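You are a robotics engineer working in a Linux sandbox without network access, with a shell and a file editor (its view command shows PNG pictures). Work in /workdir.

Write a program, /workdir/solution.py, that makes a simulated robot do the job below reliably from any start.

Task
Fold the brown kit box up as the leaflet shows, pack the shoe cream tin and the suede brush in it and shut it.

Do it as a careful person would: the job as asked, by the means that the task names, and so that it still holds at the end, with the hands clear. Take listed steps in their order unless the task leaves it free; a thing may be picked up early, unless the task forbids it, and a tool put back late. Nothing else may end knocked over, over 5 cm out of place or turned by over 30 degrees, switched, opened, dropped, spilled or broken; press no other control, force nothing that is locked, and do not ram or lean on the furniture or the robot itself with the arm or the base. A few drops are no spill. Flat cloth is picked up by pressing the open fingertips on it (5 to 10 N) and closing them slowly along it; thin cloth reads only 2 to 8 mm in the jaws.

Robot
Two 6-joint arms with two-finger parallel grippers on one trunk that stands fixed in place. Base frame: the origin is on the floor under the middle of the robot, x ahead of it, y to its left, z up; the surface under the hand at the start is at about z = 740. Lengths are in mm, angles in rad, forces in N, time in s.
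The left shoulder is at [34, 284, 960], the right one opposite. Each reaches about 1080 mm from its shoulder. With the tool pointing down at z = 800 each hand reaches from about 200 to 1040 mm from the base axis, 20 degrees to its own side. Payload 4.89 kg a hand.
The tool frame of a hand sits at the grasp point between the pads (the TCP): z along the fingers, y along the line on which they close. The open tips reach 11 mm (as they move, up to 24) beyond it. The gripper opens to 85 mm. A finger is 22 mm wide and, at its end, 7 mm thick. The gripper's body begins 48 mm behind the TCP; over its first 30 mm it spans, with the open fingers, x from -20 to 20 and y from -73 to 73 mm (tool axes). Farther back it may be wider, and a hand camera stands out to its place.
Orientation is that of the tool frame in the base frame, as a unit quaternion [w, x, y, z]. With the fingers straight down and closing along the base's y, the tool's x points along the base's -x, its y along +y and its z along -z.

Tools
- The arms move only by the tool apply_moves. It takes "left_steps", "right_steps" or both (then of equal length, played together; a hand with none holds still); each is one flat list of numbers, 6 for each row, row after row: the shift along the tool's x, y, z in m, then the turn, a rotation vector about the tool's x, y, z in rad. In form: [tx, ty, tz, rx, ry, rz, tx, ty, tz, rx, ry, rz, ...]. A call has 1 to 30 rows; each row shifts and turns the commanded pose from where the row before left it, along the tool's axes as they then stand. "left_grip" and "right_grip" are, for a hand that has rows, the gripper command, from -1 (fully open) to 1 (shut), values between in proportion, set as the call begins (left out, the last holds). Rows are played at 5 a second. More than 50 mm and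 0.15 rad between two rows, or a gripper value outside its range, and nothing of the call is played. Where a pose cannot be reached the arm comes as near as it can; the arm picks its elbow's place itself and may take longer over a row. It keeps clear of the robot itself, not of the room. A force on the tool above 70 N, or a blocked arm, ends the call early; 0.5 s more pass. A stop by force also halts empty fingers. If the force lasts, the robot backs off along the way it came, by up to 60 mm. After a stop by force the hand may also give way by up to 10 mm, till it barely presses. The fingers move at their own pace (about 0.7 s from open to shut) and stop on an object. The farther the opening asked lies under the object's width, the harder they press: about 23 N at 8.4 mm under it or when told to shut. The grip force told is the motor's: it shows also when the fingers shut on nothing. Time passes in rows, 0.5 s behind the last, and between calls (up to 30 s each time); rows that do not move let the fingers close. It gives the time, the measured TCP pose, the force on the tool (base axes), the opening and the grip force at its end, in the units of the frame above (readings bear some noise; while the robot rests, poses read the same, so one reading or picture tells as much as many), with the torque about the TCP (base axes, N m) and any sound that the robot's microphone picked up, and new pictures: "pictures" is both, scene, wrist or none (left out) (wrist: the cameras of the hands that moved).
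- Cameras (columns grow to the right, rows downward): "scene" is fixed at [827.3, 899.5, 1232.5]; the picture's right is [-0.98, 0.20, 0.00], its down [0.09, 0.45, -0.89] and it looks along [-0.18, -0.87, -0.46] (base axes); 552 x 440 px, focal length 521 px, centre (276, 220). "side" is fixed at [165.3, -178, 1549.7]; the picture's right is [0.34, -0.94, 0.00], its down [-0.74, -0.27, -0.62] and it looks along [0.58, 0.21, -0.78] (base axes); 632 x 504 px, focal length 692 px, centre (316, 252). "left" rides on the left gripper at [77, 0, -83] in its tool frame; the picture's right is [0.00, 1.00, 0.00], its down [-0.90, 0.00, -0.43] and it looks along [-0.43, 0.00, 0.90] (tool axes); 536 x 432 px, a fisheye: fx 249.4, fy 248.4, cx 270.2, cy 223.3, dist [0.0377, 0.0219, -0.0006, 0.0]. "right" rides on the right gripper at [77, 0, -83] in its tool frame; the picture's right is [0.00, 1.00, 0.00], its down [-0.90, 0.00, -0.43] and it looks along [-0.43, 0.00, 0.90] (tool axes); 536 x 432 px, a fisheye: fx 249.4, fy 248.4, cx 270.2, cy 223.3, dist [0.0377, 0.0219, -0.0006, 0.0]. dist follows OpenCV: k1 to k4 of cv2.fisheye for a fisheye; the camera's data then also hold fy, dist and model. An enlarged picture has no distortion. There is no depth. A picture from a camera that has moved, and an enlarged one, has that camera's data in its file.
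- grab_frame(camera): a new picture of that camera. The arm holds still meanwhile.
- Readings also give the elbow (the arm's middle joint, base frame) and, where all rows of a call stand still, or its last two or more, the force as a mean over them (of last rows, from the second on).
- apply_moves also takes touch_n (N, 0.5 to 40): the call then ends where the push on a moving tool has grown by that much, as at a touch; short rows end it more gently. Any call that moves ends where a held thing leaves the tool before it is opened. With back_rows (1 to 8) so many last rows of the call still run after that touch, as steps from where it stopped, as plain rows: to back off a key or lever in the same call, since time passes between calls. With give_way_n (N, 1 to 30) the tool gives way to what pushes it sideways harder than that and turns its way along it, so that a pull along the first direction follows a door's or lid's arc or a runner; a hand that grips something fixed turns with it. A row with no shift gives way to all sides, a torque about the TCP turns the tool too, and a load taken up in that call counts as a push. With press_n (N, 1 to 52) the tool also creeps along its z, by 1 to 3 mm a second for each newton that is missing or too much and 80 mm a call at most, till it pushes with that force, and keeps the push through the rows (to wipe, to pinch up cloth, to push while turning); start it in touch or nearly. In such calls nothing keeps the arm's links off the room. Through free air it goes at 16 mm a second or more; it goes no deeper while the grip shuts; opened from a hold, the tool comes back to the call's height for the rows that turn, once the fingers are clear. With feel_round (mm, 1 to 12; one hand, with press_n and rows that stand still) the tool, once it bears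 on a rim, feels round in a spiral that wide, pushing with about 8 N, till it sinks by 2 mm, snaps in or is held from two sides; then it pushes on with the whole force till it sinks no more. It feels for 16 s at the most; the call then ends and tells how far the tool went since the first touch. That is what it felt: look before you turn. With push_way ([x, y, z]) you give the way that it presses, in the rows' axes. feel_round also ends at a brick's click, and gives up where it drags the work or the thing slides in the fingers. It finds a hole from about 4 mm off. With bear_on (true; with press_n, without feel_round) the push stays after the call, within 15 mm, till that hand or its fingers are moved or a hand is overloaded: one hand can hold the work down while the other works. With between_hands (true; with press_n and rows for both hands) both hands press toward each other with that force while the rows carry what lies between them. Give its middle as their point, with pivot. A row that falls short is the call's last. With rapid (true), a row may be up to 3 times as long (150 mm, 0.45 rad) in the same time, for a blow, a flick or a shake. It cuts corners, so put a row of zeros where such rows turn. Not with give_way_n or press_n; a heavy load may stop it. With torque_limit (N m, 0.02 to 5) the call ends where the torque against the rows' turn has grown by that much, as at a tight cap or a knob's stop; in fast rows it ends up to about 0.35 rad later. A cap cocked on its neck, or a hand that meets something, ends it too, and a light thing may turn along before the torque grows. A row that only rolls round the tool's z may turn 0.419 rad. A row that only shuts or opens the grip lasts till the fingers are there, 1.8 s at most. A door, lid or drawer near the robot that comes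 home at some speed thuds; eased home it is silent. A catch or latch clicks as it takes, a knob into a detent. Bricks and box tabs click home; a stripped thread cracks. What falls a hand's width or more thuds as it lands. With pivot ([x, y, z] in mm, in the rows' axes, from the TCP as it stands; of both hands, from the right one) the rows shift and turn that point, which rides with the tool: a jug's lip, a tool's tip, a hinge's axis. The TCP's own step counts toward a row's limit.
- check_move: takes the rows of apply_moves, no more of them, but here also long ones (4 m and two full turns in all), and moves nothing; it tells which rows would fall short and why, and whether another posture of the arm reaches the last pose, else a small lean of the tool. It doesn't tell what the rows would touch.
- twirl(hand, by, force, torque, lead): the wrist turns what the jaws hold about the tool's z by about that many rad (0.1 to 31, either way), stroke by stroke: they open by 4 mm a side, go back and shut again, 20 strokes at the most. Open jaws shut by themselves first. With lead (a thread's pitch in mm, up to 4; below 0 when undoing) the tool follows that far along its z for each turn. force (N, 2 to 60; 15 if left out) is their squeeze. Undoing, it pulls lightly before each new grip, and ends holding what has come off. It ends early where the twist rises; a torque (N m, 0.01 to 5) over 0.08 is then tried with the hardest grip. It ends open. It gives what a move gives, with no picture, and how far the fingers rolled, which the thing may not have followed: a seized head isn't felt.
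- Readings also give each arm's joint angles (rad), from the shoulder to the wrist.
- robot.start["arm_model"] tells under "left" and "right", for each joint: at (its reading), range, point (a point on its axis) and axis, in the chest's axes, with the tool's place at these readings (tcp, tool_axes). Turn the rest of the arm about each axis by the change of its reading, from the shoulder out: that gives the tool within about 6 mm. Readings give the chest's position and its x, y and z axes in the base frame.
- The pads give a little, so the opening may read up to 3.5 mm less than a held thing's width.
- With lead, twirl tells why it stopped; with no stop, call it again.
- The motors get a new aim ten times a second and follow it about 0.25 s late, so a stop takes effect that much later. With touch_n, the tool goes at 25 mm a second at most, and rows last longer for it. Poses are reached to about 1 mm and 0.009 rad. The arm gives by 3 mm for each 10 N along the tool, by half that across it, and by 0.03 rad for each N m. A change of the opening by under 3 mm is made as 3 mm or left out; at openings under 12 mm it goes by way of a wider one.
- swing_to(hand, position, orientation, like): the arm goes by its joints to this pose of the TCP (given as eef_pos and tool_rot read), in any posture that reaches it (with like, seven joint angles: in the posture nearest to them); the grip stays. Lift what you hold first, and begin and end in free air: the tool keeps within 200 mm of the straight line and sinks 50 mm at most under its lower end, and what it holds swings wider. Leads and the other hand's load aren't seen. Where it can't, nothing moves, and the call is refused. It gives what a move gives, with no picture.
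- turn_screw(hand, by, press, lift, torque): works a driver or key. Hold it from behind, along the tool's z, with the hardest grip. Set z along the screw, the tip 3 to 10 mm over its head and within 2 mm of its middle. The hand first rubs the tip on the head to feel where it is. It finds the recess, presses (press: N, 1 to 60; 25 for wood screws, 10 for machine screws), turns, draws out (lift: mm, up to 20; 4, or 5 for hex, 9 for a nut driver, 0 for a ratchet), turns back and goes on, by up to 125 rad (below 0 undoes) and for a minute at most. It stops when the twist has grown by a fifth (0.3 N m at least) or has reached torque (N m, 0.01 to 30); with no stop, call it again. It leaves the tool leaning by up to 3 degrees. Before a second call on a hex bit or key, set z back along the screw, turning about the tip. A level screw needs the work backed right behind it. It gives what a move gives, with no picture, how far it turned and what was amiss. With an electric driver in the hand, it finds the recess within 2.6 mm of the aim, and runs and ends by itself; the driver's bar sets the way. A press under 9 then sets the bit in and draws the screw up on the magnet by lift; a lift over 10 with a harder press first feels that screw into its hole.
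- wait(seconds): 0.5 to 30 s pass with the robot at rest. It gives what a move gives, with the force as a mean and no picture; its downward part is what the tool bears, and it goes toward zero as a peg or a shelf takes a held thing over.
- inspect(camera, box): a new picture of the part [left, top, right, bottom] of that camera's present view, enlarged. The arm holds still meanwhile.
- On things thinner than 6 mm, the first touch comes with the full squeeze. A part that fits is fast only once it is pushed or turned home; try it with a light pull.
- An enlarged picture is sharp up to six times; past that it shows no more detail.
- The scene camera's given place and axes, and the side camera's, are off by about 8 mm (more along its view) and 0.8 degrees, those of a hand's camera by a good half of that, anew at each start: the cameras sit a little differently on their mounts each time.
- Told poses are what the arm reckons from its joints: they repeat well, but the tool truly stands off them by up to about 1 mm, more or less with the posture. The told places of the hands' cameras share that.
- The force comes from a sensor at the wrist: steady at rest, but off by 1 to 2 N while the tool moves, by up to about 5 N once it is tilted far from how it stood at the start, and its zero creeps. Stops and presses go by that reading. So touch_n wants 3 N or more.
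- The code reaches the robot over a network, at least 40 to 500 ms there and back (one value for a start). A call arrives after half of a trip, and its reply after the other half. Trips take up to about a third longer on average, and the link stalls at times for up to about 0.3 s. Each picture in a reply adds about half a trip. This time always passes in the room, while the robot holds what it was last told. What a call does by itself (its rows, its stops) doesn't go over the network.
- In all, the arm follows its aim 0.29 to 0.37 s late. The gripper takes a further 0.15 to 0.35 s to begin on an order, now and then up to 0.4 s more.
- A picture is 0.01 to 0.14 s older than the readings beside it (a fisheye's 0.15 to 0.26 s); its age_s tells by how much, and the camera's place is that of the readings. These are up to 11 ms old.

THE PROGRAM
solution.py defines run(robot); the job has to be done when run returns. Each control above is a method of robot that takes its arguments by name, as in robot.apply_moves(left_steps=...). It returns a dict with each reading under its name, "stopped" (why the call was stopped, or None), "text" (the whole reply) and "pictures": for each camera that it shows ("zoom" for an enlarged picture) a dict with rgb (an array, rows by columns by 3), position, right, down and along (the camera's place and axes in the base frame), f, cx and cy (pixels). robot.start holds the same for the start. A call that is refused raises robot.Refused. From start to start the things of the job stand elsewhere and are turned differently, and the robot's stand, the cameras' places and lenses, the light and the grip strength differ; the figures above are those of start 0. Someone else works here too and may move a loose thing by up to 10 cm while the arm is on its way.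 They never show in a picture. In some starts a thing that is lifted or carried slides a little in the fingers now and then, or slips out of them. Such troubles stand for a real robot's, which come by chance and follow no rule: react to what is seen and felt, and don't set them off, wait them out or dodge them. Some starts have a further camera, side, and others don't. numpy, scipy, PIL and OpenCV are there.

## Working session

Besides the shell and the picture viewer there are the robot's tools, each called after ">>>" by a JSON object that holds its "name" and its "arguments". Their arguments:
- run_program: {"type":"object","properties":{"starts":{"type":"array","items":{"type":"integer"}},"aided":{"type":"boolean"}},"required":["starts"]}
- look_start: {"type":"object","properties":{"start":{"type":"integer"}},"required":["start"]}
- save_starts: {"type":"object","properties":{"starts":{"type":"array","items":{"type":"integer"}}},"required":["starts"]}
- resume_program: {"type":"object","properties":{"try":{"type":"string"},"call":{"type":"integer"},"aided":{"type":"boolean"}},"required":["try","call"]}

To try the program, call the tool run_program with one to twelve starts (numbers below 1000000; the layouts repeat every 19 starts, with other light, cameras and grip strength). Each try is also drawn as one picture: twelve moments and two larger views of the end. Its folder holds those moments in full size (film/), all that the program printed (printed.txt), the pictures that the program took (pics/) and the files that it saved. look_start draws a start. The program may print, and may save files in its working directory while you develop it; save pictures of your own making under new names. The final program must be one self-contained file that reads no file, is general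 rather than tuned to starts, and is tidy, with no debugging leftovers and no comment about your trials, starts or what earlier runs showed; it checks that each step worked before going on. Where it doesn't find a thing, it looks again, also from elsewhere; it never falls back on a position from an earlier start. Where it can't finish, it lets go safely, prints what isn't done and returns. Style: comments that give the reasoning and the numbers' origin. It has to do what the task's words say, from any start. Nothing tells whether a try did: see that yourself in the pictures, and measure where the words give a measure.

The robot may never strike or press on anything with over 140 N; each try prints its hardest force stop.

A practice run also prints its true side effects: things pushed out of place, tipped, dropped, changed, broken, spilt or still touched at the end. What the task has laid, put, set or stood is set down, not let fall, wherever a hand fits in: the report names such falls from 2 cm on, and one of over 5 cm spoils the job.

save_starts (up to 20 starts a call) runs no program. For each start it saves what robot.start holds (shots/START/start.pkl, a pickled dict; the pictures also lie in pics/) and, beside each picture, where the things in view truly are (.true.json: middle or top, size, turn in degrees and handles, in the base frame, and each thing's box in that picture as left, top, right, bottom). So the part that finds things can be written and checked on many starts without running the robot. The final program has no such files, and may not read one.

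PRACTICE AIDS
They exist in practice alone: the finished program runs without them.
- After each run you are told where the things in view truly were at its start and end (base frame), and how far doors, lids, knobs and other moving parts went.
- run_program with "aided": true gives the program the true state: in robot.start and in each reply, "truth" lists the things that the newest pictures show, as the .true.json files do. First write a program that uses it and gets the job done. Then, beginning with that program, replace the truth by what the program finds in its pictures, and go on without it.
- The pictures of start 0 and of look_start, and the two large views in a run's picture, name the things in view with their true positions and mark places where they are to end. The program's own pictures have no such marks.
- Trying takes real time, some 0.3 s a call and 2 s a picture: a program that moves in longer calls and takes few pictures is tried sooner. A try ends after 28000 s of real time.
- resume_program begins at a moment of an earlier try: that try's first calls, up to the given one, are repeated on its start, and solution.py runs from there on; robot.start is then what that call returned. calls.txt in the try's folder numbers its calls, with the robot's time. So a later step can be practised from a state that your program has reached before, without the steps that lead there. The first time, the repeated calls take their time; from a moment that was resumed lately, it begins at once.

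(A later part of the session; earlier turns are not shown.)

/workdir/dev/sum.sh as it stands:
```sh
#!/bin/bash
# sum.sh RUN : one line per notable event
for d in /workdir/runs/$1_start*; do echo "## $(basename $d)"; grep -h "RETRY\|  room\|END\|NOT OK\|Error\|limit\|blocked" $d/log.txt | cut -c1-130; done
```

```bash
cd /workdir; dev/sum.sh 042
```

```text
## 042_start10
 RETRY front wall rolled over: not yet
 RETRY front wall rolled over: not yet
 RETRY front wall rolled over: not yet
    if s.retries>s.most: raise SystemError('too many retries')
SystemError: too many retries
NOT OK front wall rolled over
END 330 t=821 BW=0 FW=22 IW=56 LBE=87 LFE=88 LW=0 LS=82 LID=-0 RBE=87 RFE=84 RS=75 WT=24
## 042_start11
  room -9.48 13.51
 RETRY lid shut: not yet
 RETRY lid shut: a wing has caught on a side
 RETRY lid shut: a wing has caught on a side
    if s.retries>s.most: raise SystemError('too many retries')
SystemError: too many retries
NOT OK lid shut
END 386 t=824 BW=60 FW=90 IW=90 LFE=90 LW=93 LS=91 LID=62 FLAP=89 RFE=90 RW=93 RS=91 WT=89
## 042_start12
  room 5.59 19.8
 RETRY front wall rolled over: not yet
 RETRY front wall rolled over: not yet
 RETRY front wall rolled over: not yet
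    if s.retries>s.most: raise SystemError('too many retries')
SystemError: too many retries
NOT OK front wall rolled over
END 346 t=714 BW=0 FW=23 IW=57 LBE=88 LFE=88 LW=0 LS=80 LID=-0 RBE=87 RFE=84 RS=77 WT=23
## 042_start6
  room 4.75 13.79
 RETRY lid shut: not yet
 RETRY lid shut: a wing has caught on a side
 RETRY lid shut: a wing has caught on a side
    if s.retries>s.most: raise SystemError('too many retries')
SystemError: too many retries
NOT OK lid shut
END 399 t=1070 BW=60 FW=90 IW=90 LFE=90 LW=96 LS=91 LID=61 FLAP=92 RFE=90 RW=94 RS=89 WT=90
## 042_start8
  room 9.22 22
  room -0.88 13.41
 RETRY lid shut: not yet
 RETRY lid shut: a wing has caught on a side
 RETRY lid shut: a wing has caught on a side
    if s.retries>s.most: raise SystemError('too many retries')
SystemError: too many retries
NOT OK lid shut
END 411 t=994 BW=60 FW=90 IW=90 LFE=90 LW=94 LS=91 LID=62 FLAP=91 RFE=90 RW=92 RS=89 WT=89
## 042_start9
 RETRY front wall rolled over: not yet
 RETRY front wall rolled over: not yet
 RETRY front wall rolled over: not yet
    if s.retries>s.most: raise SystemError('too many retries')
SystemError: too many retries
NOT OK front wall rolled over
END 332 t=723 BW=0 FW=20 IW=58 LBE=86 LFE=87 LW=0 LS=81 LID=-0 RBE=86 RFE=86 RS=74 WT=24
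```

```bash
cd /workdir; for s in 12 9; do echo "#### $s"; awk '/== 7/{f=1} f{print} /RETRY/{if(f) exit}' runs/042_start$s/log.txt | grep -v "pry:\|bear\|stopped" | sed 's/ d(.*//; s/front://; s/reach://' | cut -c1-100 | sed -n '2,24p'; done; awk '/== 15/{f=1} f{print} /RETRY/{if(f) exit}' runs/042_start8/log.txt | sed 's/ d(.*//; s/shut://' | cut -c1-100 | tail -14
```

```text
#### 12
 plan front wall 22 [('r', ''), ('l', 14)]
 [157] LOOK b (-0.4,0.1,-0.0)
 [158] 320 L(-97.0,14.9,7.1) F(0.5,-0.7,-0.1) w46 
 [159] 320 L(-97.0,14.9,7.1) F(0.3,-0.6,0.1) w3 LS=92
 [163] LOOK b (-0.4,0.5,0.2)
 [178] 324 R(10.3,-205.6,19.9) F(0.5,-0.2,-0.4) w50 
 [179] 325 R(10.6,-103.1,93.1) F(-0.5,-1.9,-0.1) w50 FW=77 IW=7 WT=9
 [180] 326 R(10.5,-93.6,94.7) F(0.2,-1.3,-0.6) w50 FW=83
 [181] 326 R(10.4,-82.1,93.6) F(0.7,-1.5,1.3) w50 FW=90 RFE=90
 [182] 326 R(10.4,-71.3,90.0) F(-0.1,-3.5,2.8) w50 IW=12 LFE=93 RFE=92 WT=16
 [183] 326 R(10.5,-61.4,83.7) F(0.1,-1.9,4.0) w50 LFE=96 RFE=95 WT=29
 [184] 326 R(10.3,-53.6,75.3) F(0.6,-2.5,4.8) w50 IW=19 RFE=97 WT=39
 [185] 326 R(10.2,-48.9,65.1) F(-0.5,-2.4,4.4) w50 IW=36
 [186] 326 R(10.2,-47.2,55.2) F(-1.2,-2.1,8.3) w51 IW=50 RS=81
 [187] 327 R(35.7,-64.3,52.9) F(-0.5,-1.1,2.6) w51 IW=47 LFE=90 WT=45
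 [188] 330 R(35.6,-62.9,42.4) F(0.5,1.1,5.1) w51 IW=68 RFE=94 RS=82 WT=40
 [189] 330 R(35.7,-61.6,37.7) F(0.5,0.7,5.2) w45 IW=77 RFE=92
 [190] 330 R(35.6,-63.0,33.2) F(0.1,0.0,0.8) w37 IW=89 RS=84
 [191] 330 R(35.9,-63.9,27.3) F(0.5,0.6,3.6) w37 IW=94
 [192] 330 R(35.4,-66.2,20.5) F(-0.2,2.8,0.1) w32 IW=103 RFE=89 WT=42
 [193] 330 R(35.2,-67.6,19.8) F(0.8,2.5,2.5) w31 IW=106
 [194] 330 R(35.0,-69.5,11.4) F(1.2,1.1,4.0) w29 IW=112 RS=86 WT=44
 [195] 336 R(34.8,-77.6,9.7) F(-1.0,3.5,0.0) w9 IW=122 WT=57
#### 9
 plan front wall 22 [('r', ''), ('l', 14)]
 [144] LOOK b (-0.4,0.2,-0.1)
 [145] 320 L(-97.2,14.7,6.7) F(0.3,0.0,0.5) w45 
 [146] 320 L(-97.2,14.8,6.5) F(0.2,0.4,0.6) w3 LS=91
 [150] LOOK b (-0.9,0.3,0.1)
 [165] 324 R(11.1,-204.8,19.6) F(1.0,0.7,-0.6) w51 
 [166] 325 R(11.8,-102.3,92.7) F(1.5,-1.4,-0.7) w50 FW=77 IW=6 LFE=89 WT=9
 [167] 326 R(11.7,-93.0,94.9) F(1.2,-0.8,-1.5) w51 FW=82
 [168] 326 R(11.5,-81.0,93.4) F(0.2,-1.1,0.9) w51 FW=90 RFE=90
 [169] 326 R(11.6,-70.8,89.4) F(0.3,-3.4,3.1) w51 IW=12 LFE=91 RFE=92 WT=15
 [170] 326 R(11.8,-61.1,83.5) F(0.2,-2.3,3.6) w51 LFE=92 RFE=94 WT=28
 [171] 326 R(11.6,-53.6,75.3) F(0.9,-2.3,4.0) w51 IW=18 RFE=96 WT=39
 [172] 326 R(11.3,-48.6,64.8) F(0.8,-2.0,3.6) w51 IW=38 WT=37
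 [173] 326 R(11.9,-46.5,55.1) F(1.2,-1.7,6.4) w51 IW=50 LFE=95 RS=81 WT=40
 [174] 327 R(36.1,-64.3,52.3) F(-0.3,-0.6,2.7) w51 LFE=90 WT=45
 [175] 330 R(36.2,-63.6,42.0) F(-1.6,0.2,4.6) w52 IW=65 RFE=94 RS=83
 [176] 330 R(36.3,-61.2,36.5) F(-0.0,0.8,3.8) w46 IW=77 RFE=92
 [177] 330 R(36.6,-62.6,30.0) F(-1.0,2.0,4.9) w41 IW=91 RFE=90
 [178] 330 R(36.4,-66.4,22.6) F(0.5,1.7,3.8) w32 IW=103 RS=86
 [179] 330 R(36.5,-67.5,12.3) F(1.0,2.9,2.9) w29 IW=110
 [180] 336 R(36.0,-76.6,10.4) F(0.1,4.7,-0.8) w9 IW=121 RS=88 WT=58
 [181] 341 R(36.2,-75.3,14.4) F(0.7,3.1,-2.1) w25 IW=117 WT=48
 [182] 341 R(36.5,-75.6,70.3) F(1.4,-0.3,-0.4) w24 FW=52 IW=67 LFE=88 RFE=87 RS=79 WT=29
 [370] 479 L(1.4,-16.4,94.6) F(-0.2,0.3,1.2)  LID=68 FLAP=109
 [371] 479 R(-2.1,-74.1,63.8) F(-0.2,-0.3,0.2)  FLAP=106
 [372] 479 L(1.1,-17.9,89.1) F(0.4,0.5,1.4)  LID=71
 [373] 479 R(-2.2,-75.2,57.2) F(-0.1,-0.5,0.2)  
 [374] 479 L(1.2,-19.1,81.0) F(-0.1,0.1,1.7)  LID=76 FLAP=104
 [375] 479 R(-1.7,-76.5,55.9) F(-0.3,-0.4,5.2)  FLAP=102
 [376] 480 R(-1.5,-157.2,95.1) F(0.1,-0.4,-0.5)  FLAP=96
 [377] 482 L(1.2,-19.9,72.0) F(-0.1,-0.9,1.4)  LID=81
 [378] 482 L(0.9,-19.9,64.3) F(-0.0,-0.3,1.3)  LID=86 FLAP=93
 [379] 482 L(1.3,-20.0,58.2) F(-0.1,-0.7,1.1)  LID=90 FLAP=91
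 [380] 482 L(1.3,-20.0,54.3) F(0.1,-0.9,1.1)  LID=92
 [381] 484 L(1.4,-19.5,70.2) F(-0.3,0.2,-0.4)  BW=87 LID=85
 [385] LOOK b (-1.4,1.8,-0.3)
 RETRY lid  not yet
```

```bash
cd /workdir; wc dev/*.py; ls runs | tail -5
```

```text
    43    200   2745 dev/aid.py
    33     81   1937 dev/arm.py
   311   3033  19634 dev/core.py
    60    383   4665 dev/dbg.py
   105    996   6017 dev/geo.py
   524   5099  35320 dev/job.py
    13     68    730 dev/lay.py
   104    417   5681 dev/lib.py
    12     44    582 dev/mont.py
   176   1689  11967 dev/see.py
    76    249   4301 dev/steps.py
   123    416   8267 dev/steps2.py
    54    203   3801 dev/steps3.py
  1634  12878 105647 total
042_start11
042_start12
042_start6
042_start8
042_start9
```

```bash
cd /workdir; cat dev/job.py
```

```text
from see import *
from collections import namedtuple

class Failed(Exception): pass
def finger(R, p, point=(0, 0, 24)): return pose(R, np.asarray(p, float) - R @ point)
def lowest(R): return np.array([11 * np.sign(round(-R[2, 0], 2)), 5.7 * np.sign(round(-R[2, 1], 2)), 24])
def rows_for(A, path, mm):
    rows = []
    for B in path:
        d, r = step_between(A, B); n = int(max(np.linalg.norm(d) / mm, np.linalg.norm(r) / 0.14)) + 1; A0 = A
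        for f in np.arange(1, n + 1) / n:
            M = A0 @ pose(Rotation.from_rotvec(r * f).as_matrix(), d * f); shift, turn = step_between(A, M)
            rows.append([*shift / 1000, *turn]); A = M
    return rows

class Hands:
    def __init__(s, robot):
        s.robot = robot; s.last = dict(robot.start); s.aim = {h: s.at(h) for h in HANDS}; s.zero = {h: np.zeros(3) for h in HANDS}
        s.opening = {h: s.last[h + '_gripper_width'] for h in HANDS}
        s.table = 740.; s.box = None; s.angles = {}; s.root = 'base'; s.leaflet = None; s.edges = []; s.things = {}; s.wanted = None; s.load = dict.fromkeys(HANDS); s.heard = ''; s.lost = {}; s.unsure = ()
    def call(s, name, **k):
        r = getattr(s.robot, name)(**k); s.last.update(r)
        s.heard += ' '.join(l for l in r['text'].split('\n') if l.startswith('heard'))
        return r
    def at(s, h):
        w, x, y, z = s.last[h + '_tool_rot']
        return pose(Rotation.from_quat([x, y, z, w]).as_matrix(), s.last[h + '_eef_pos'])
    def here(s, h): return inv(s.box) @ s.at(h)
    def force(s, h): return s.box[:3, :3].T @ (np.array(s.last[h + '_ft_force']) - s.zero[h])
    def width(s, h): return s.last[h + '_gripper_width']
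    def move(s, h, path, mm=45, rest=1, opening=None, **k):
        path = [path] if isinstance(path, np.ndarray) else path
        rows = rows_for(s.aim[h], path, mm) + [[0.] * 6] * rest
        if opening is not None: s.opening[h] = opening; k[h + '_grip'] = float(1 - opening / 42.5)
        for i in range(0, len(rows), 30):
            why = s.call('apply_moves', **{h + '_steps': [float(v) for row in rows[i:i + 30] for v in row]}, **k)['stopped']
            if why:
                s.aim[h] = s.at(h)
            if s.load[h] and (s.width(h) < 12 or 'held thing' in (why or '')):
                name, s.load[h] = s.load[h], None; s.lost[name] = s.at(h)[:3, 3]
                raise Failed(f'the {name} is not in the jaws')
            if why:
                if 'touch_n' in k or 'held thing' in why: return why
                raise Failed(f'the {h} hand was {why}')
        s.aim[h] = s.at(h) if 'press_n' in k else path[-1]
    def go(s, h, path, **k): return s.move(h, [s.box @ T for T in ([path] if isinstance(path, np.ndarray) else path)], **k)
    def grip(s, h, opening): s.move(h, s.aim[h], rest=4, opening=opening)
    def settle(s, h): s.aim[h] = s.at(h); s.zero[h] = np.array(s.last[h + '_ft_force'])
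    def rise(s, mm):
        n = int(mm / 40) + 1
        s.call('apply_moves', **{h + '_steps': [float(v) for v in [*s.at(h)[2, :3] * mm / n / 1000, 0, 0, 0] * n + [0] * 12] for h in HANDS})
        for h in HANDS: s.settle(h)

    def cloud(s, angles={}, without=(), root=None):
        F = panel_frames({**s.angles, **angles}, root or s.root)
        return cKDTree(np.vstack([apply(F[n], POINTS[n]) for n in PANELS if n not in without]))
    def off_leaflet(s, P):
        d = apply(inv(s.leaflet), P)
        out = np.stack([abs(d[..., 0]) - 220, d[..., 2] * sn(27) - d[..., 1] * cs(27), d[..., 2] - 265, d[..., 1] - 193], -1)
        return np.where(out.max(-1) > 0, np.linalg.norm(np.maximum(out, 0), axis=-1), out.max(-1))
    def off_things(s, P):
        d = [np.full(P.shape[:-1], 999.)]
        for name, T in s.things.items():
            if name == s.wanted: continue
            length, width, height = THINGS[name]; x, y, z = np.moveaxis(apply(inv(T), P), -1, 0)
            d.append(np.hypot(np.maximum(np.hypot(np.maximum(abs(x) - (length - width) / 2 - (3 if length > width else 0), 0), y) - width / 2, 0), np.maximum(z - height, 0)))
        return np.min(d, 0)
    def on_table(s, P): return np.min([np.full(P.shape[:-1], 999.)] + [d - P @ heading(a) for _, a, d in s.edges], 0)
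    def room(s, h, T, w, cloud, fingers=False):
        B, joints = ARM[h].body(T, w)
        if s.load[h]:
            length, width, _ = THINGS[s.load[h]]; B = np.vstack([B, [[*apply(T, (x * (length - width) / 2, 0, 10)), width / 2 + 3] for x in (-1, 1)]])
        leaflet = card = 99; C = B if fingers else B[FINGER_BALLS:]; more = 0 if fingers else 12
        if s.leaflet is not None: leaflet = (s.off_leaflet(B[:, :3]) - B[:, 3]).min()
        if cloud is not None: card = (cloud.query(apply(inv(s.box), C[:, :3]))[0] - C[:, 3]).min() + more
        return B, [joints, leaflet, (s.off_things(B[:, :3]) - B[:, 3]).min() + more, card, (C[:, 2] - C[:, 3]).min() - s.table + more]
    def choose(s, first, second=None, enough=22):
        """options: (cost, hand, poses, opening, clouds, payload)"""
        def rated(options):
            out = []
            for cost, h, poses, w, clouds, payload in options:
                poses = [s.box @ T for T in poses]; ends = [ARM[h].solve(T)[5:] for T in (poses[0], poses[-1])]
                if min(min(reach, 172 - abs(roll)) for roll, reach in ends) < 0: continue
                rolls = [ARM[h].roll(T) for T in poses]
                if len(rolls) > 1 and abs(np.diff(rolls)).max() > 180: continue
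                clouds = clouds if isinstance(clouds, list) else [clouds]
                R = [s.room(h, poses[min(i, len(poses) - 1)], w, clouds[min(i, len(clouds) - 1)]) for i in range(max(len(poses), len(clouds)))]
                m = min(enough, *(min(m) for _, m in R)); cost += 0.01 * abs(rolls[0])
                out.append((m - cost, cost, m, h, [b for b, _ in R[:len(poses)]], payload))
            return sorted(out, key=lambda o: -o[0])
        first = rated(first); best = (-1e9, -99, None)
        if second is None: return (first[0][2], first[0][5]) if first else best[1:]
        second = rated(second) if first else []
        for sa, ca, ma, ha, Ba, pa in first:
            for sb, cb, mb, hb, Bb, pb in second:
                if sb - ca <= best[0]: break
                if ha == hb or min(ma, mb) - ca - cb <= best[0]: continue
                m = min(ma, mb, *(gap(a, b) for a in Ba for b in Bb))
                if m - ca - cb > best[0]: best = (m - ca - cb, m, (pa, pb))
        return best[1:]
    def best(s, ways):
        found = (-99, None)
        for way in ways:
            found = max(found, s.choose(*way), key=lambda f: f[0])
            if found[0] > 15: break
        return found
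    def plan(s, ways, what):
        margin, plan = s.best(ways)
        if margin < 0: raise Failed('no room for the hands at the ' + what)
        return plan
    def home(s, h): return pose(upright(X), [400, 400 * ARM[h].side, s.table + 330])
    def route(s, h, goal, w, other):
        A, cloud = s.at(h), s.cloud() if s.box is not None else None; other = ARM[OTHER[h]].body(other, s.opening[OTHER[h]])[0]
        def margin(T):
            B, m = s.room(h, T, w, cloud, True); return np.array(m + [gap(B, other)])
        ma, mg = margin(A), margin(goal)
        if mg[-1] < 0: return None
        def raised(T, z, back=0):
            return shifted(T, UP * max(0, s.table + z - T[2, 3]) + back * unit((ARM[h].shoulder - T[:3, 3]) * [1, 1, 0]))
        def need(T): return np.min([[2, 25, 15, 15, 15, 25]] + [m - 3 + 0.1 * np.linalg.norm(T[:3, 3] - E[:3, 3]) for m, E in ((ma, A), (mg, goal))], 0)
        rng = np.random.default_rng(0)
        tries = [[raised(A, z, b), raised(goal, z, c)] for z in (110, 170, 240, 320) for b, c in ((0, 0), (0, 40), (40, 0), (40, 40))]
        tries += [[raised(A, z, b), s.home(h), raised(goal, z, b)] for z in (130, 220, 320) for b in (0, 40)]
        tries += [[shifted(T, rng.normal(0, 45, 3) + (UP * rng.uniform(0, 1) - T[:3, 2] * rng.uniform(0, 1)) * 130) for T in (A, goal)] for _ in range(60)]
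        for via in tries:
            path = [T for a, b in zip([A] + via, via + [goal]) for T in ARM[h].blend(a, b)]
            if all((margin(T) >= need(T)).all() for T in path): return path
    def follow(s, h, path, opening):
        s.settle(h); s.move(h, path, rest=2, opening=opening); s.settle(h)
    def travel(s, goals, openings={}):
        """Takes one hand or both to their goals, in an order that leaves each a free way."""
        w = {h: max(s.opening[h], openings.get(h, 0)) for h in HANDS}
        for parked in (None, *HANDS):
            if parked:
                path = s.route(parked, s.home(parked), w[parked], s.at(OTHER[parked]))
                if path is None or list(goals) == [parked]: continue
                s.follow(parked, path, None)
            for order in itertools.permutations(goals):
                paths, stands = [], {h: s.at(h) for h in HANDS}
                for h in order:
                    if None not in paths: paths.append(s.route(h, goals[h], w[h], stands[OTHER[h]])); stands[h] = goals[h]
                if None not in paths:
                    for h, path in zip(order, paths): s.follow(h, path, openings.get(h))
                    return
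        raise Failed('no free way for the hands')

class Eyes(Hands):
    def __init__(s, robot):
        super().__init__(robot); s.cameras = {name: Camera(name) for name in (*HANDS, 'scene', 'side')}
    def grab(s, name): return View(s.cameras[name], s.call('grab_frame', camera=name)['pictures'][name])
    def overhead(s, h, point, roll, height=330):
        T = pose(upright(X), [*point[:2], s.table + height])
        for _ in range(4):
            T = T @ pose(rot(UP, roll - ARM[h].roll(T))); T[:2, 3] = point[:2] + T[:2, 0] * height / 4
            while ARM[h].solve(T)[6] < 30:
                away = (T[:3, 3] - ARM[h].shoulder) * [1, 1, 0]; T = shifted(T, unit(away) * 10 * np.sign(500 - np.linalg.norm(away)))
        return T
    def tour(s, point, rolls):
        views = []
        for h in HANDS:
            for roll in rolls: s.travel({h: s.overhead(h, point, roll)}, {h: 85}); views.append(s.grab(h))
            s.travel({h: s.home(h)})
        return views
    def survey(s):
        s.rise(max(1, *(s.table + 330 - s.at(h)[2, 3] for h in HANDS)))
        s.travel({h: s.home(h) for h in HANDS})
        views = [s.grab(name) for name in ('scene', *HANDS)]
        for spot in ((600, 0), (750, 250), (600, -250), None):
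            score, box = find_blank(views, s.table)
            if score > 0.6:
                views = s.tour(apply(box, [0, 40, 0]), (-110, 0, 110)) + [s.grab('scene')]
                box, _, good, *_ = fit(views, box, {}, calibrate=True)
                if good > 0.85: break
                for camera in s.cameras.values(): camera.mount = np.zeros(6)
            if spot is None: raise Failed('the flat box is not to be seen')
            views = s.tour(np.array(spot), (0,)) + [s.grab('scene')]
        for camera in s.cameras.values():
            greys = [v.grey for v in views if v.camera is camera]
            if greys: camera.grey = np.median(greys)
        s.box, s.table = box, box[2, 3]; s.edges = find_edges(views[:-1], box)
        score, s.leaflet = find_leaflet(views, box)
        if score < 0.15: raise Failed('the leaflet is not to be seen')
        for name in THINGS: s.find(name, views[:-1], box[:3, 3], 550)
        s.feel_table(); s.box = fit(views, flat_pose(*box[:2, 3], s.table, yaw_of(box)), {}, calibrate=True, reaches=(6, 4, 3))[0]
        return True
    def feel_table(s):
        h, H = s.plan([(s.holders([(0, 0)], s.cloud(), (0,)),)], 'base')
        s.travel({h: s.box @ shifted(H, UP * 18)}, {h: 0})
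        if not s.go(h, shifted(H, -UP * 15), mm=2, touch_n=4): raise Failed('the table is not where it was seen')
        s.table = s.at(h)[2, 3] - 24 - CARD; s.move(h, shifted(s.at(h), UP * 100), rest=2)
    def find(s, name, views, centre, half):
        hidden = rims(s.box, s.angles) + [board(s.leaflet)] + [body(n, T, 3) for n, T in s.things.items() if n != name]
        score, T = find_thing(views, name, [*centre[:2], s.table], half, hidden)
        if score > 0.6: s.things[name] = T
        return score > 0.6
    def match(s, views, names, root, lost):
        free = {n: 15 if n in names else 3 for n, a in s.angles.items() if a > 0 or n in names}
        box, angles = search_box(views, s.box, s.angles, root) if lost else s.box, dict(s.angles)
        if names: box = fit(views, box, angles, root=root, reaches=(16, 10, 6))[0]
        for name in names: angles[name] = search_angle(views, box, angles, root, name, range(0, 121, 4))
        box, angles, good, spread, _ = fit(views, box, angles, free, root)
        s.note('look', good, spread)
        return good * (spread[:2].max() < 1.5), box, angles, root
    def look(s, *names, holding=False):
        """Fits the box, and the angles of the named panels, to new pictures."""
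        roots = ('base', 'lid') if 15 < s.angles.get('back wall', 0) < 70 and not holding else (s.root,)
        for roll in (None,) if holding else (None, -30, 40):
            views = s.views = [s.grab(h) for h in HANDS] if roll is None else s.tour(s.box[:3, 3], (roll,))
            views.append(s.grab('scene'))
            for lost in (False, True):
                good, *found = max((s.match(views, names, root, lost) for root in roots), key=lambda m: m[0])
                if good > 0.6:
                    s.box, s.angles, s.root = found
                    return
        raise Failed('the box is not to be seen')
    def note(s, *a): pass

class Folder(Eyes):
    def holders(s, points, clouds, leans=(0, 15, 27, 38)):
        for h, p, lean in itertools.product(HANDS, points, leans):
            if s.on_table(apply(s.box, [*p, 0])) < 15: continue
            for toward, cam in itertools.product(range(0, 360, 45) if lean else [0], range(0, 360, 45)):
                R = upright(heading(cam), heading(toward), lean); H = finger(R, [*p, CARD], lowest(R))
                yield lean * 0.2, h, [H], 0, clouds, (h, H)
    def approach(s, goals, openings):
        """Brings the hands to poses in the box's frame and makes sure that the box is still there."""
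        before, root = s.box, s.root; s.travel({h: before @ T for h, T in goals.items()}, openings); s.look(holding=any(s.load.values()))
        if s.root != root or max(np.linalg.norm(((s.box - before) @ T)[:3, 3]) for T in goals.values()) > 10: raise Failed('the box has been moved')
    def bear(s, h, N):
        H = s.aim[h]; inward = unit((ARM[h].shoulder - H[:3, 3]) * [1, 1, 0])
        s.move(h, H, rest=4, press_n=N, bear_on=True, push_way=[float(v) for v in H[:3, :3].T @ unit(0.22 * inward - UP)])
    def hold(s, h, H, N, w, W):
        s.approach({h: shifted(H, UP * 25), w: W}, {h: 0, w: 0}); s.go(h, shifted(H, UP * 1.5)); s.bear(h, N)
    def hold_lid(s, h, H, N, w, W):
        a = s.angles['back wall']; p = apply(H, lowest(H[:3, :3]))
        if s.root == 'lid': return s.hold(h, H, N, w, W)
< truncated lines 237-310 >
...0, -90)):
                def Q(r, z, x=sx * 16, w=0, R=upright(heading(cam))): return finger(R, (x, -81.7 - r, z), (11 * np.sign(R[1, 0]), 0, tip_length(w)))
                def K(y, z, w=50, f=1, cam=cam, turn=turn):
                    inner = np.sign(upright(heading(cam + turn))[1, 1]); x = inner * upright(heading(cam))[0, 1] * 25 - sx * 10
                    return finger(upright(heading(cam + turn * f)), (x, y, z), (0, inner * w / 2, tip_length(w)))
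                yield 0, h, [Q(113, 0), Q(-45, 55, -sx * 10, 50), K(-43, 55, f=0.5), K(-40, 55), K(-50, 17)], 50, None, (h, Q, K, sx)
        for sx in (-1, 1): yield workers(sx), s.pinches(sx, (30,), cloud)
    def front(s):
        (w, Q, K, sx), (h, H) = s.plan(s.front_ways(), 'front wall'); L = 105.8
        s.approach({h: shifted(H, UP * 70), w: Q(L + 8, 55)}, {h: 45, w: 0})
        s.go(h, H); s.grip(h, 0); s.bear(h, 35); s.angles['left side' if sx < 0 else 'right side'] = 91; s.look(holding=True)
        s.unsure = 'front wall', 'wall top', 'inner wall', 'left side', 'right side'
        s.pry(w, Q, -Y, L, ((12, (2, 10, 16, 21), 3), (9, (2, 10, 20, 30, 40, 50, 55), 3)))
        def P(r, z): return Q(r, z, -sx * 10, 50)
        s.go(w, P(L + 8, 22), rest=3, opening=50)
        s.go(w, [P(L * cs(a) + CARD / 2, L * sn(a) - 10) for a in (25, 40, 55, 70, 85)], mm=10)
        for a in range(0, 91, 15): s.go(w, P(CARD / 2 * cs(a) - 45 * sn(a), 55.35 - a / 30 + 42 * cs(a) + CARD / 2 * sn(a)), mm=8)
        s.go(w, [K(-48 + 8 * f, 53.7, f=f) for f in np.linspace(0, 1, 7)])
        def reach(opening, y, z):
            for _ in range(3):
                if not s.go(w, K(y, z, opening), mm=5, rest=3, opening=opening): break
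        for station in ((50, -40, 42), (44, -41, 36), (38, -46, 28), (31, -53, 20)): reach(*station)
        middle = -70
        for _ in range(4):
            reach(28, middle + 14, 10); z = 10
            for y in middle - np.arange(8.4, 22, 2.5):
                s.go(w, K(y, z, 0), mm=3, rest=4, opening=0); z += np.clip(s.force(w)[2] / 4, -1, 2)
                if s.width(w) < 12: break
            if s.width(w) < 12: break
            middle = s.here(w)[1, 3] + (28 - s.width(w)) / 2
        y = s.here(w)[1, 3]
        s.go(w, K(y + 12, 14, 24), rest=3, opening=24); s.go(w, K(y + 12, 70, 24), mm=20)
        s.heard = ''; s.go(w, K(y + 2, 64, 0), rest=4, opening=0); s.settle(w)
        for z in (54, 49, 44, 41, 38):
            s.go(w, K(y + 2, z, 0), mm=3, rest=2)
            if s.force(w)[2] > 22: break
        s.go(w, K(y + 2, 75, 0), mm=10)
        s.aim[h] = s.at(h); s.move(h, shifted(s.aim[h], UP * 3), rest=3, opening=30)
        s.angles.update({n: 90 for n in PANELS if 'lid' not in n and n not in ('base', 'back wall')}); s.leave('front wall')
        return 'click' in s.heard and s.angles['front wall'] > 80

    def outlook(s, box, steps):
        """The least room that the planner finds for these steps, were the box to lie there."""
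        kept = s.box, s.angles, s.root; s.box, s.angles = box, dict(s.angles); least = 99
        for step in steps:
            least = min(least, s.best(step.ways())[0]); s.angles.update(step.result)
            if least < -20: break
        s.box, s.angles, s.root = kept
        return least
    def places(s, work, pressed, middle, reach):
        """Places for the box, the most promising first."""
        card = np.concatenate(rims(np.eye(4), s.angles), 1)[0, ::2]; card = card[card[:, 2] < 25]; steps = np.arange(-240, 241, 20.)
        shifts = np.array([(x, y, 0) for x in steps for y in steps]); found = []
        def clear(P): return np.minimum(s.off_leaflet(P), s.off_things(P)).min(-1)
        now = clear(apply(s.box, card))
        for turn in range(-120, 121, 10):
            def at(P, f=1): return apply(s.box @ pose(rot(UP, turn * f)), np.reshape(P, (-1, 3))) + f * shifts[:, None]
            far = np.max([np.linalg.norm((at(middle) - ARM[h].shoulder)[:, 0, :2], axis=1) for h in HANDS], 0)
            room = np.min([clear(at(work)) - 25, s.on_table(at(pressed)).min(1) - 10, reach - far, clear(at(card)) - 5, np.full(len(shifts), 30)], 0)
            free = np.min([clear(at(card, f)) - min(now - 1, 10) for f in np.linspace(0, 1, 5 + abs(turn) // 12)[1:]], 0) > 0
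            score = room - 0.04 * np.linalg.norm(shifts, axis=1) - 0.15 * abs(turn) + 0.02 * (reach - far)
            found += [(score[i], shifted(s.box @ pose(rot(UP, turn)), shifts[i])) for i in np.argsort(-score) if free[i] and room[i] > -10][:2]
        return [T for _, T in sorted(found, key=lambda f: -f[0])]
    def make_room(s, steps, zone):
        def rate(box): return min(s.outlook(box, steps), s.on_table(apply(box, zone[1])).min())
        now = rate(s.box); best = (now + 4, None)
        if now > 10: return
        for box in s.places(*zone)[:25]:
            room = min(rate(box), s.best(s.carry_ways(box))[0])
            if room > best[0]: best = room, box
            if room > 11: break
        s.note('room', now, best[0])
        if best[1] is not None: s.carry(best[1])
    def rocked(s, part=1): return panel_frames({'back wall': s.angles.get('back wall', 0) * part}, s.root)['base']
    def carry_ways(s, box):
        def options(side, sx):
            cloud = s.cloud(without=[n for n in PANELS if side in n and 'lid' not in n or n == 'base'])
            for cost, h, (H,), w, *_ in s.pinches(sx, (20, -20), None):
                yield cost, h, [s.rocked() @ H, inv(s.box) @ box @ H], w, [cloud, None], (h, shifted(H, UP * 12))
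        yield [o for side, sx in SIDES.items() if s.angles.get(side + ' side', 0) > 60 for o in options(side, sx)],
    def carry(s, box):
        h, H = s.plan(s.carry_ways(box), 'wall'); s.approach({h: s.rocked() @ shifted(H, UP * 60)}, {h: 45})
        s.go(h, s.rocked() @ H); s.grip(h, 0); start = s.box; turn = yaw_of(inv(start) @ box)
        s.move(h, [shifted(start @ pose(rot(UP, turn * f)), f * (box - start)[:3, 3]) @ s.rocked(1 - f) @ H for f in np.linspace(0, 1, 9)], mm=15, rest=2)
        s.grip(h, 30); s.box = box; s.move(h, shifted(s.aim[h], UP * 150), rest=2); s.look()
    def set_down(s):
        if s.root == 'lid': s.carry(s.box)
        return s.root == 'base'

    def rock_ways(s):
        clouds = [s.cloud({'back wall': a}, root='lid') for a in (0, 45, 70, 88)]
        def workers():
            for h, cam in itertools.product(HANDS, (Y, -Y)):
                def Q(a, press, R=upright(cam)):
                    L = 164.75 - press; return finger(R, (0, 81.7 - L * cs(a) + 20 * sn(a), CARD / 2 + L * sn(a) + 20 * cs(a)), (11 * np.sign(R[1, 0]), 0, 24))
                yield 0, h, [Q(a, -8) for a in (0, 45, 70, 88)], 0, clouds, (h, Q)
        yield workers(), s.holders([(0, 120)], clouds)
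    def rock_up(s):
        (w, Q), (h, H) = s.plan(s.rock_ways(), 'back wall')
        s.hold(h, H, 30, w, shifted(Q(0, -10), UP * 45)); s.unsure = 'back wall',; s.go(w, Q(0, -10)); s.go(w, Q(0, 3), mm=4, rest=2)
        for a0, a1 in ((0, 30), (30, 50), (50, 70), (70, 88)): s.go(w, [Q(a, 3) for a in np.linspace(a0, a1, 5)[1:]], mm=15, rest=2)
        s.go(w, [Q(a, 3) for a in np.linspace(88, 42, 8)], mm=15, rest=2); s.go(w, [Q(42, -10), Q(42, -60)], mm=8)
        s.angles['back wall'] = 30; s.leave('back wall')
        return s.angles['back wall'] > 15

    def in_tray(s, P): return (abs(apply(inv(s.box), P)[..., :2] - (0, 3)) < (93, 75)).all()
    def pack_ways(s, name):
        if name not in s.things: yield from s.carry_ways(s.box); return
        length, width, _ = THINGS[name]; T = inv(s.box) @ s.things[name]; cloud = s.cloud(without=('base',), root='base'); round_ = length == width
        others = [apply(inv(s.box), P[:3, 3])[0] for n, P in s.things.items() if n != name and s.in_tray(P[:3, 3])]
        x = -38 * np.sign(others[0]) if others else 45
        def options():
            for h, turn, yaw in itertools.product(HANDS, range(0, 360, 30 if round_ else 180), (90, 270, 0, 180)[:4 if round_ else 2]):
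                grasp = pose(upright(heading(turn)), UP * (tip_length(width) + 4)); put = flat_pose(x, 0, CARD, yaw - turn) @ grasp
                jaws = apply(s.box @ T @ grasp, [(a, b * (width / 2 + 18), 0) for a in (-11, 11) for b in (-1, 1)])
                if s.in_tray(jaws) or not s.in_tray(s.things[name][:3, 3]):
                    yield 0, h, [T @ grasp, shifted(T @ grasp, UP * 70), put], width + 22, cloud, (h, grasp, put)
        s.wanted = name
        try: yield options(),
        finally: s.wanted = None
    def pack(s, name):
        if name not in s.things: s.spot(name)
        if s.in_tray(body(name, s.things[name], -6)) and s.best(s.pack_ways(name))[0] < 0: return True
        h, grasp, put = s.plan(s.pack_ways(name), name); width = THINGS[name][1]; before = s.things[name]
        s.travel({h: shifted(before @ grasp, UP * 90)}, {h: 85}); s.spot(name, [s.grab(h)])
        D = inv(before) @ s.things[name]; turn = (yaw_of(D) + 90) % 180 - 90 if THINGS[name][0] > width else 0
        if np.linalg.norm(D[:2, 3]) > 10 or abs(turn) > 12: raise Failed(f'the {name} has been moved')
        G = before @ flat_pose(*D[:2, 3], 0, turn) @ grasp
        s.move(h, shifted(G, UP * 35), rest=2, opening=width + 22)
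        s.lost[name] = s.things.pop(name)[:3, 3]
        if s.move(h, G, mm=5, touch_n=6) and (s.at(h) - G)[2, 3] > 6: raise Failed(f'a finger came down on the {name}')
        s.grip(h, 0); s.load[h] = name
        try:
            s.move(h, shifted(G, UP * 70), mm=20); s.approach({h: shifted(put, UP * 70)}, {}); s.lay(h, s.box @ put, grasp)
        except Failed:
            if s.load[h]: s.travel({h: shifted(G, UP * 70)}); s.lay(h, G, grasp)
            raise
        return True
    def lay(s, h, goal, grasp):
        name = s.load[h]; s.move(h, shifted(goal, UP * 25), mm=20, rest=2); s.settle(h)
        if not s.move(h, shifted(goal, -UP * 8), mm=3, touch_n=4): raise Failed(f'the {name} met no ground')
        s.load[h] = None; s.things[name] = goal @ inv(grasp)
        s.grip(h, THINGS[name][1] + 16); s.move(h, shifted(goal, UP * 150), rest=2)
    def spot(s, name, views=()):
        centre = s.things[name][:3, 3] if name in s.things else s.lost.get(name, s.box[:3, 3])
        if views and s.find(name, views, centre, 170): return
        for half in (170, 500):
            if s.find(name, s.tour(centre, (-50, 50)), centre, half): return
        raise Failed(f'the {name} is not to be seen')

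    def shut_ways(s):
        stations = (s.angles.get('back wall', 30) - 6, 60, 90, 120, 156, 166)
        def workers():
            for h, cam, lean in itertools.product(HANDS, range(0, 360, 30), (0, 12)):
                def Q(a, R=upright(heading(cam), Y, lean)):
                    F = panel_frames({'back wall': min(a, 90), 'lid': max(a - 90, 0)})['lid']
                    return finger(R, (apply(F, [0, 287, 0]) - UP * 20 if a < 90 else apply(F, [0, 267 - 0.25 * (a - 90), 0])) + Y * 11)
                yield lean * .2 + 4 * abs(cs(cam)), h, [Q(a) for a in stations], 0, None, (h, Q)
        def holders():
            for h, cam, lean in itertools.product(HANDS, (Y, -Y), (20, 26, 32)):
                def G(y, z, R=upright(cam, -Y, lean)): return finger(R, (0, y, z), (11 * np.sign(R[1, 0]), 0, 24))
                yield lean * .3, h, [G(-75, 57), G(-66, 78)], 0, None, (h, G, lean)
        yield workers(), holders()
    def shut(s):
        (w, Q), (h, G, lean) = s.plan(s.shut_ways(), 'lid'); a0 = s.angles['back wall']
        s.hold(h, G(-75, 53.5 + 8 * np.tan(np.radians(lean))), 25, w, shifted(Q(a0 - 6), Y * 12)); s.unsure = 'back wall', 'lid'
        s.go(w, [Q(a) for a in np.linspace(a0, 100, 9)], mm=15, rest=2)
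        if s.go(w, [Q(a) for a in np.linspace(105, 156, 9)], mm=8, touch_n=15): raise Failed('a wing has caught on a side')
        s.aim[h] = s.at(h); s.go(h, [G(-77, 62), G(-82, 80), G(-70, 86), G(-64, 86)], mm=8)
        for a, y, z in ((160, -66, 80), (163, -67, 74), (167, -68, 70)): s.go(w, Q(a), rest=0); s.go(h, G(y, z))
        s.go(h, [G(-85, 72), G(-150, 110)], mm=15)
        for a in (171, 175, 178, 180):
            s.go(w, Q(a), mm=6, rest=2)
            if s.force(w)[2] > 10 and a < 176: break
        s.go(w, Q(172), mm=6); s.angles.update({'back wall': 90, 'lid': 90}); s.leave('lid')
        return s.angles['back wall'] + s.angles['lid'] > 174

    def next_side(s):
        flat = [n for n in ('left side', 'right side') if s.angles.get(n, 0) < 65]
        return max(flat or ['right side'], key=lambda n: min(s.best(s.crease_ways(n))[0], 10))
    def steps(s):
        def step(label, act, ways, name, result): return Step(label, lambda: act(name), lambda: ways(name), result)
        side = Step('side up', lambda: s.crease(s.next_side()), lambda: s.crease_ways(s.next_side()), {'left side': 80, 'right side': 80})
        tray = [side, *(step(n + ' in', s.ear, s.ear_ways, n, {n: 90}) for n in EARS), Step('front wall rolled over', s.front, s.front_ways, {})]
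        lid = [Step('back wall up', s.rock_up, s.rock_ways, {'back wall': 30}), *(step(n + ' in', s.crease, s.crease_ways, n, {n: 87}) for n in LID_FLAPS),
               Step('tray set down', s.set_down, lambda: s.carry_ways(s.box), {}),
               *(step(n + ' packed', s.pack, s.pack_ways, n, {}) for n in THINGS), Step('lid shut', s.shut, s.shut_ways, {})]
        yield Step('things found', s.survey, None, {}), None, False
        yield side, None, False
        for steps, zone in ((tray, TRAY_ZONE), (lid, LID_ZONE)):
            for i, one in enumerate(steps): yield one, (steps[i:], zone), i == 0
    def let_go(s):
        for h in HANDS:
            s.aim[h] = s.at(h)
            if s.width(h) > s.opening[h] + 1.5: s.grip(h, min(85, s.width(h) + 20))
        s.rise(max(1, *(s.table + 170 - s.at(h)[2, 3] for h in HANDS)))
    def attempt(s, step, ahead, first):
        for again in range(5):
            try:
                if again and s.box is not None:
                    s.let_go(); s.look(*s.unsure)
                if ahead and (first or again): s.make_room(*ahead)
                if step.act(): return True
                s.say(f'{step.label}: not yet')
            except (Failed, s.robot.Refused) as why: s.say(f'{step.label}: {why}')
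        return False
    def say(s, text): print(text)

Step = namedtuple('Step', 'label act ways result')
TRAY_ZONE = [(x, y, 0) for x in (-1, 1) for x, y in ((x * 167, 0), (x * 140, 110), (x * 140, -110))] + [(0, -205, 0)], [(-96, 30, 0), (96, 30, 0), (-50, -80, 0), (50, -80, 0)], (0, 0, 0), 860
LID_ZONE = [(-154, 215, 0), (154, 215, 0), (0, 348, 0), (0, -105, 0)], [(x, y, 0) for x in (-50, 50) for y in (-80, 82, 215)], (0, 215, 0), 935
EARS = [n for n in PANELS if n.endswith('ear')]
LID_FLAPS = ('right lid wing', 'left lid wing', 'lid flap')
CREASES = {'side': (51.2, 150, 148, (0, 35, -35)), 'wing': (43, 169, 112, (0, 30)), 'flap': (43.2, 162, 96, (0, 35, -35))}
def swung(rho, a): return rho * cs(a) + CARD / 2 * sn(a), CARD / 2 + rho * sn(a) - CARD / 2 * cs(a)
```

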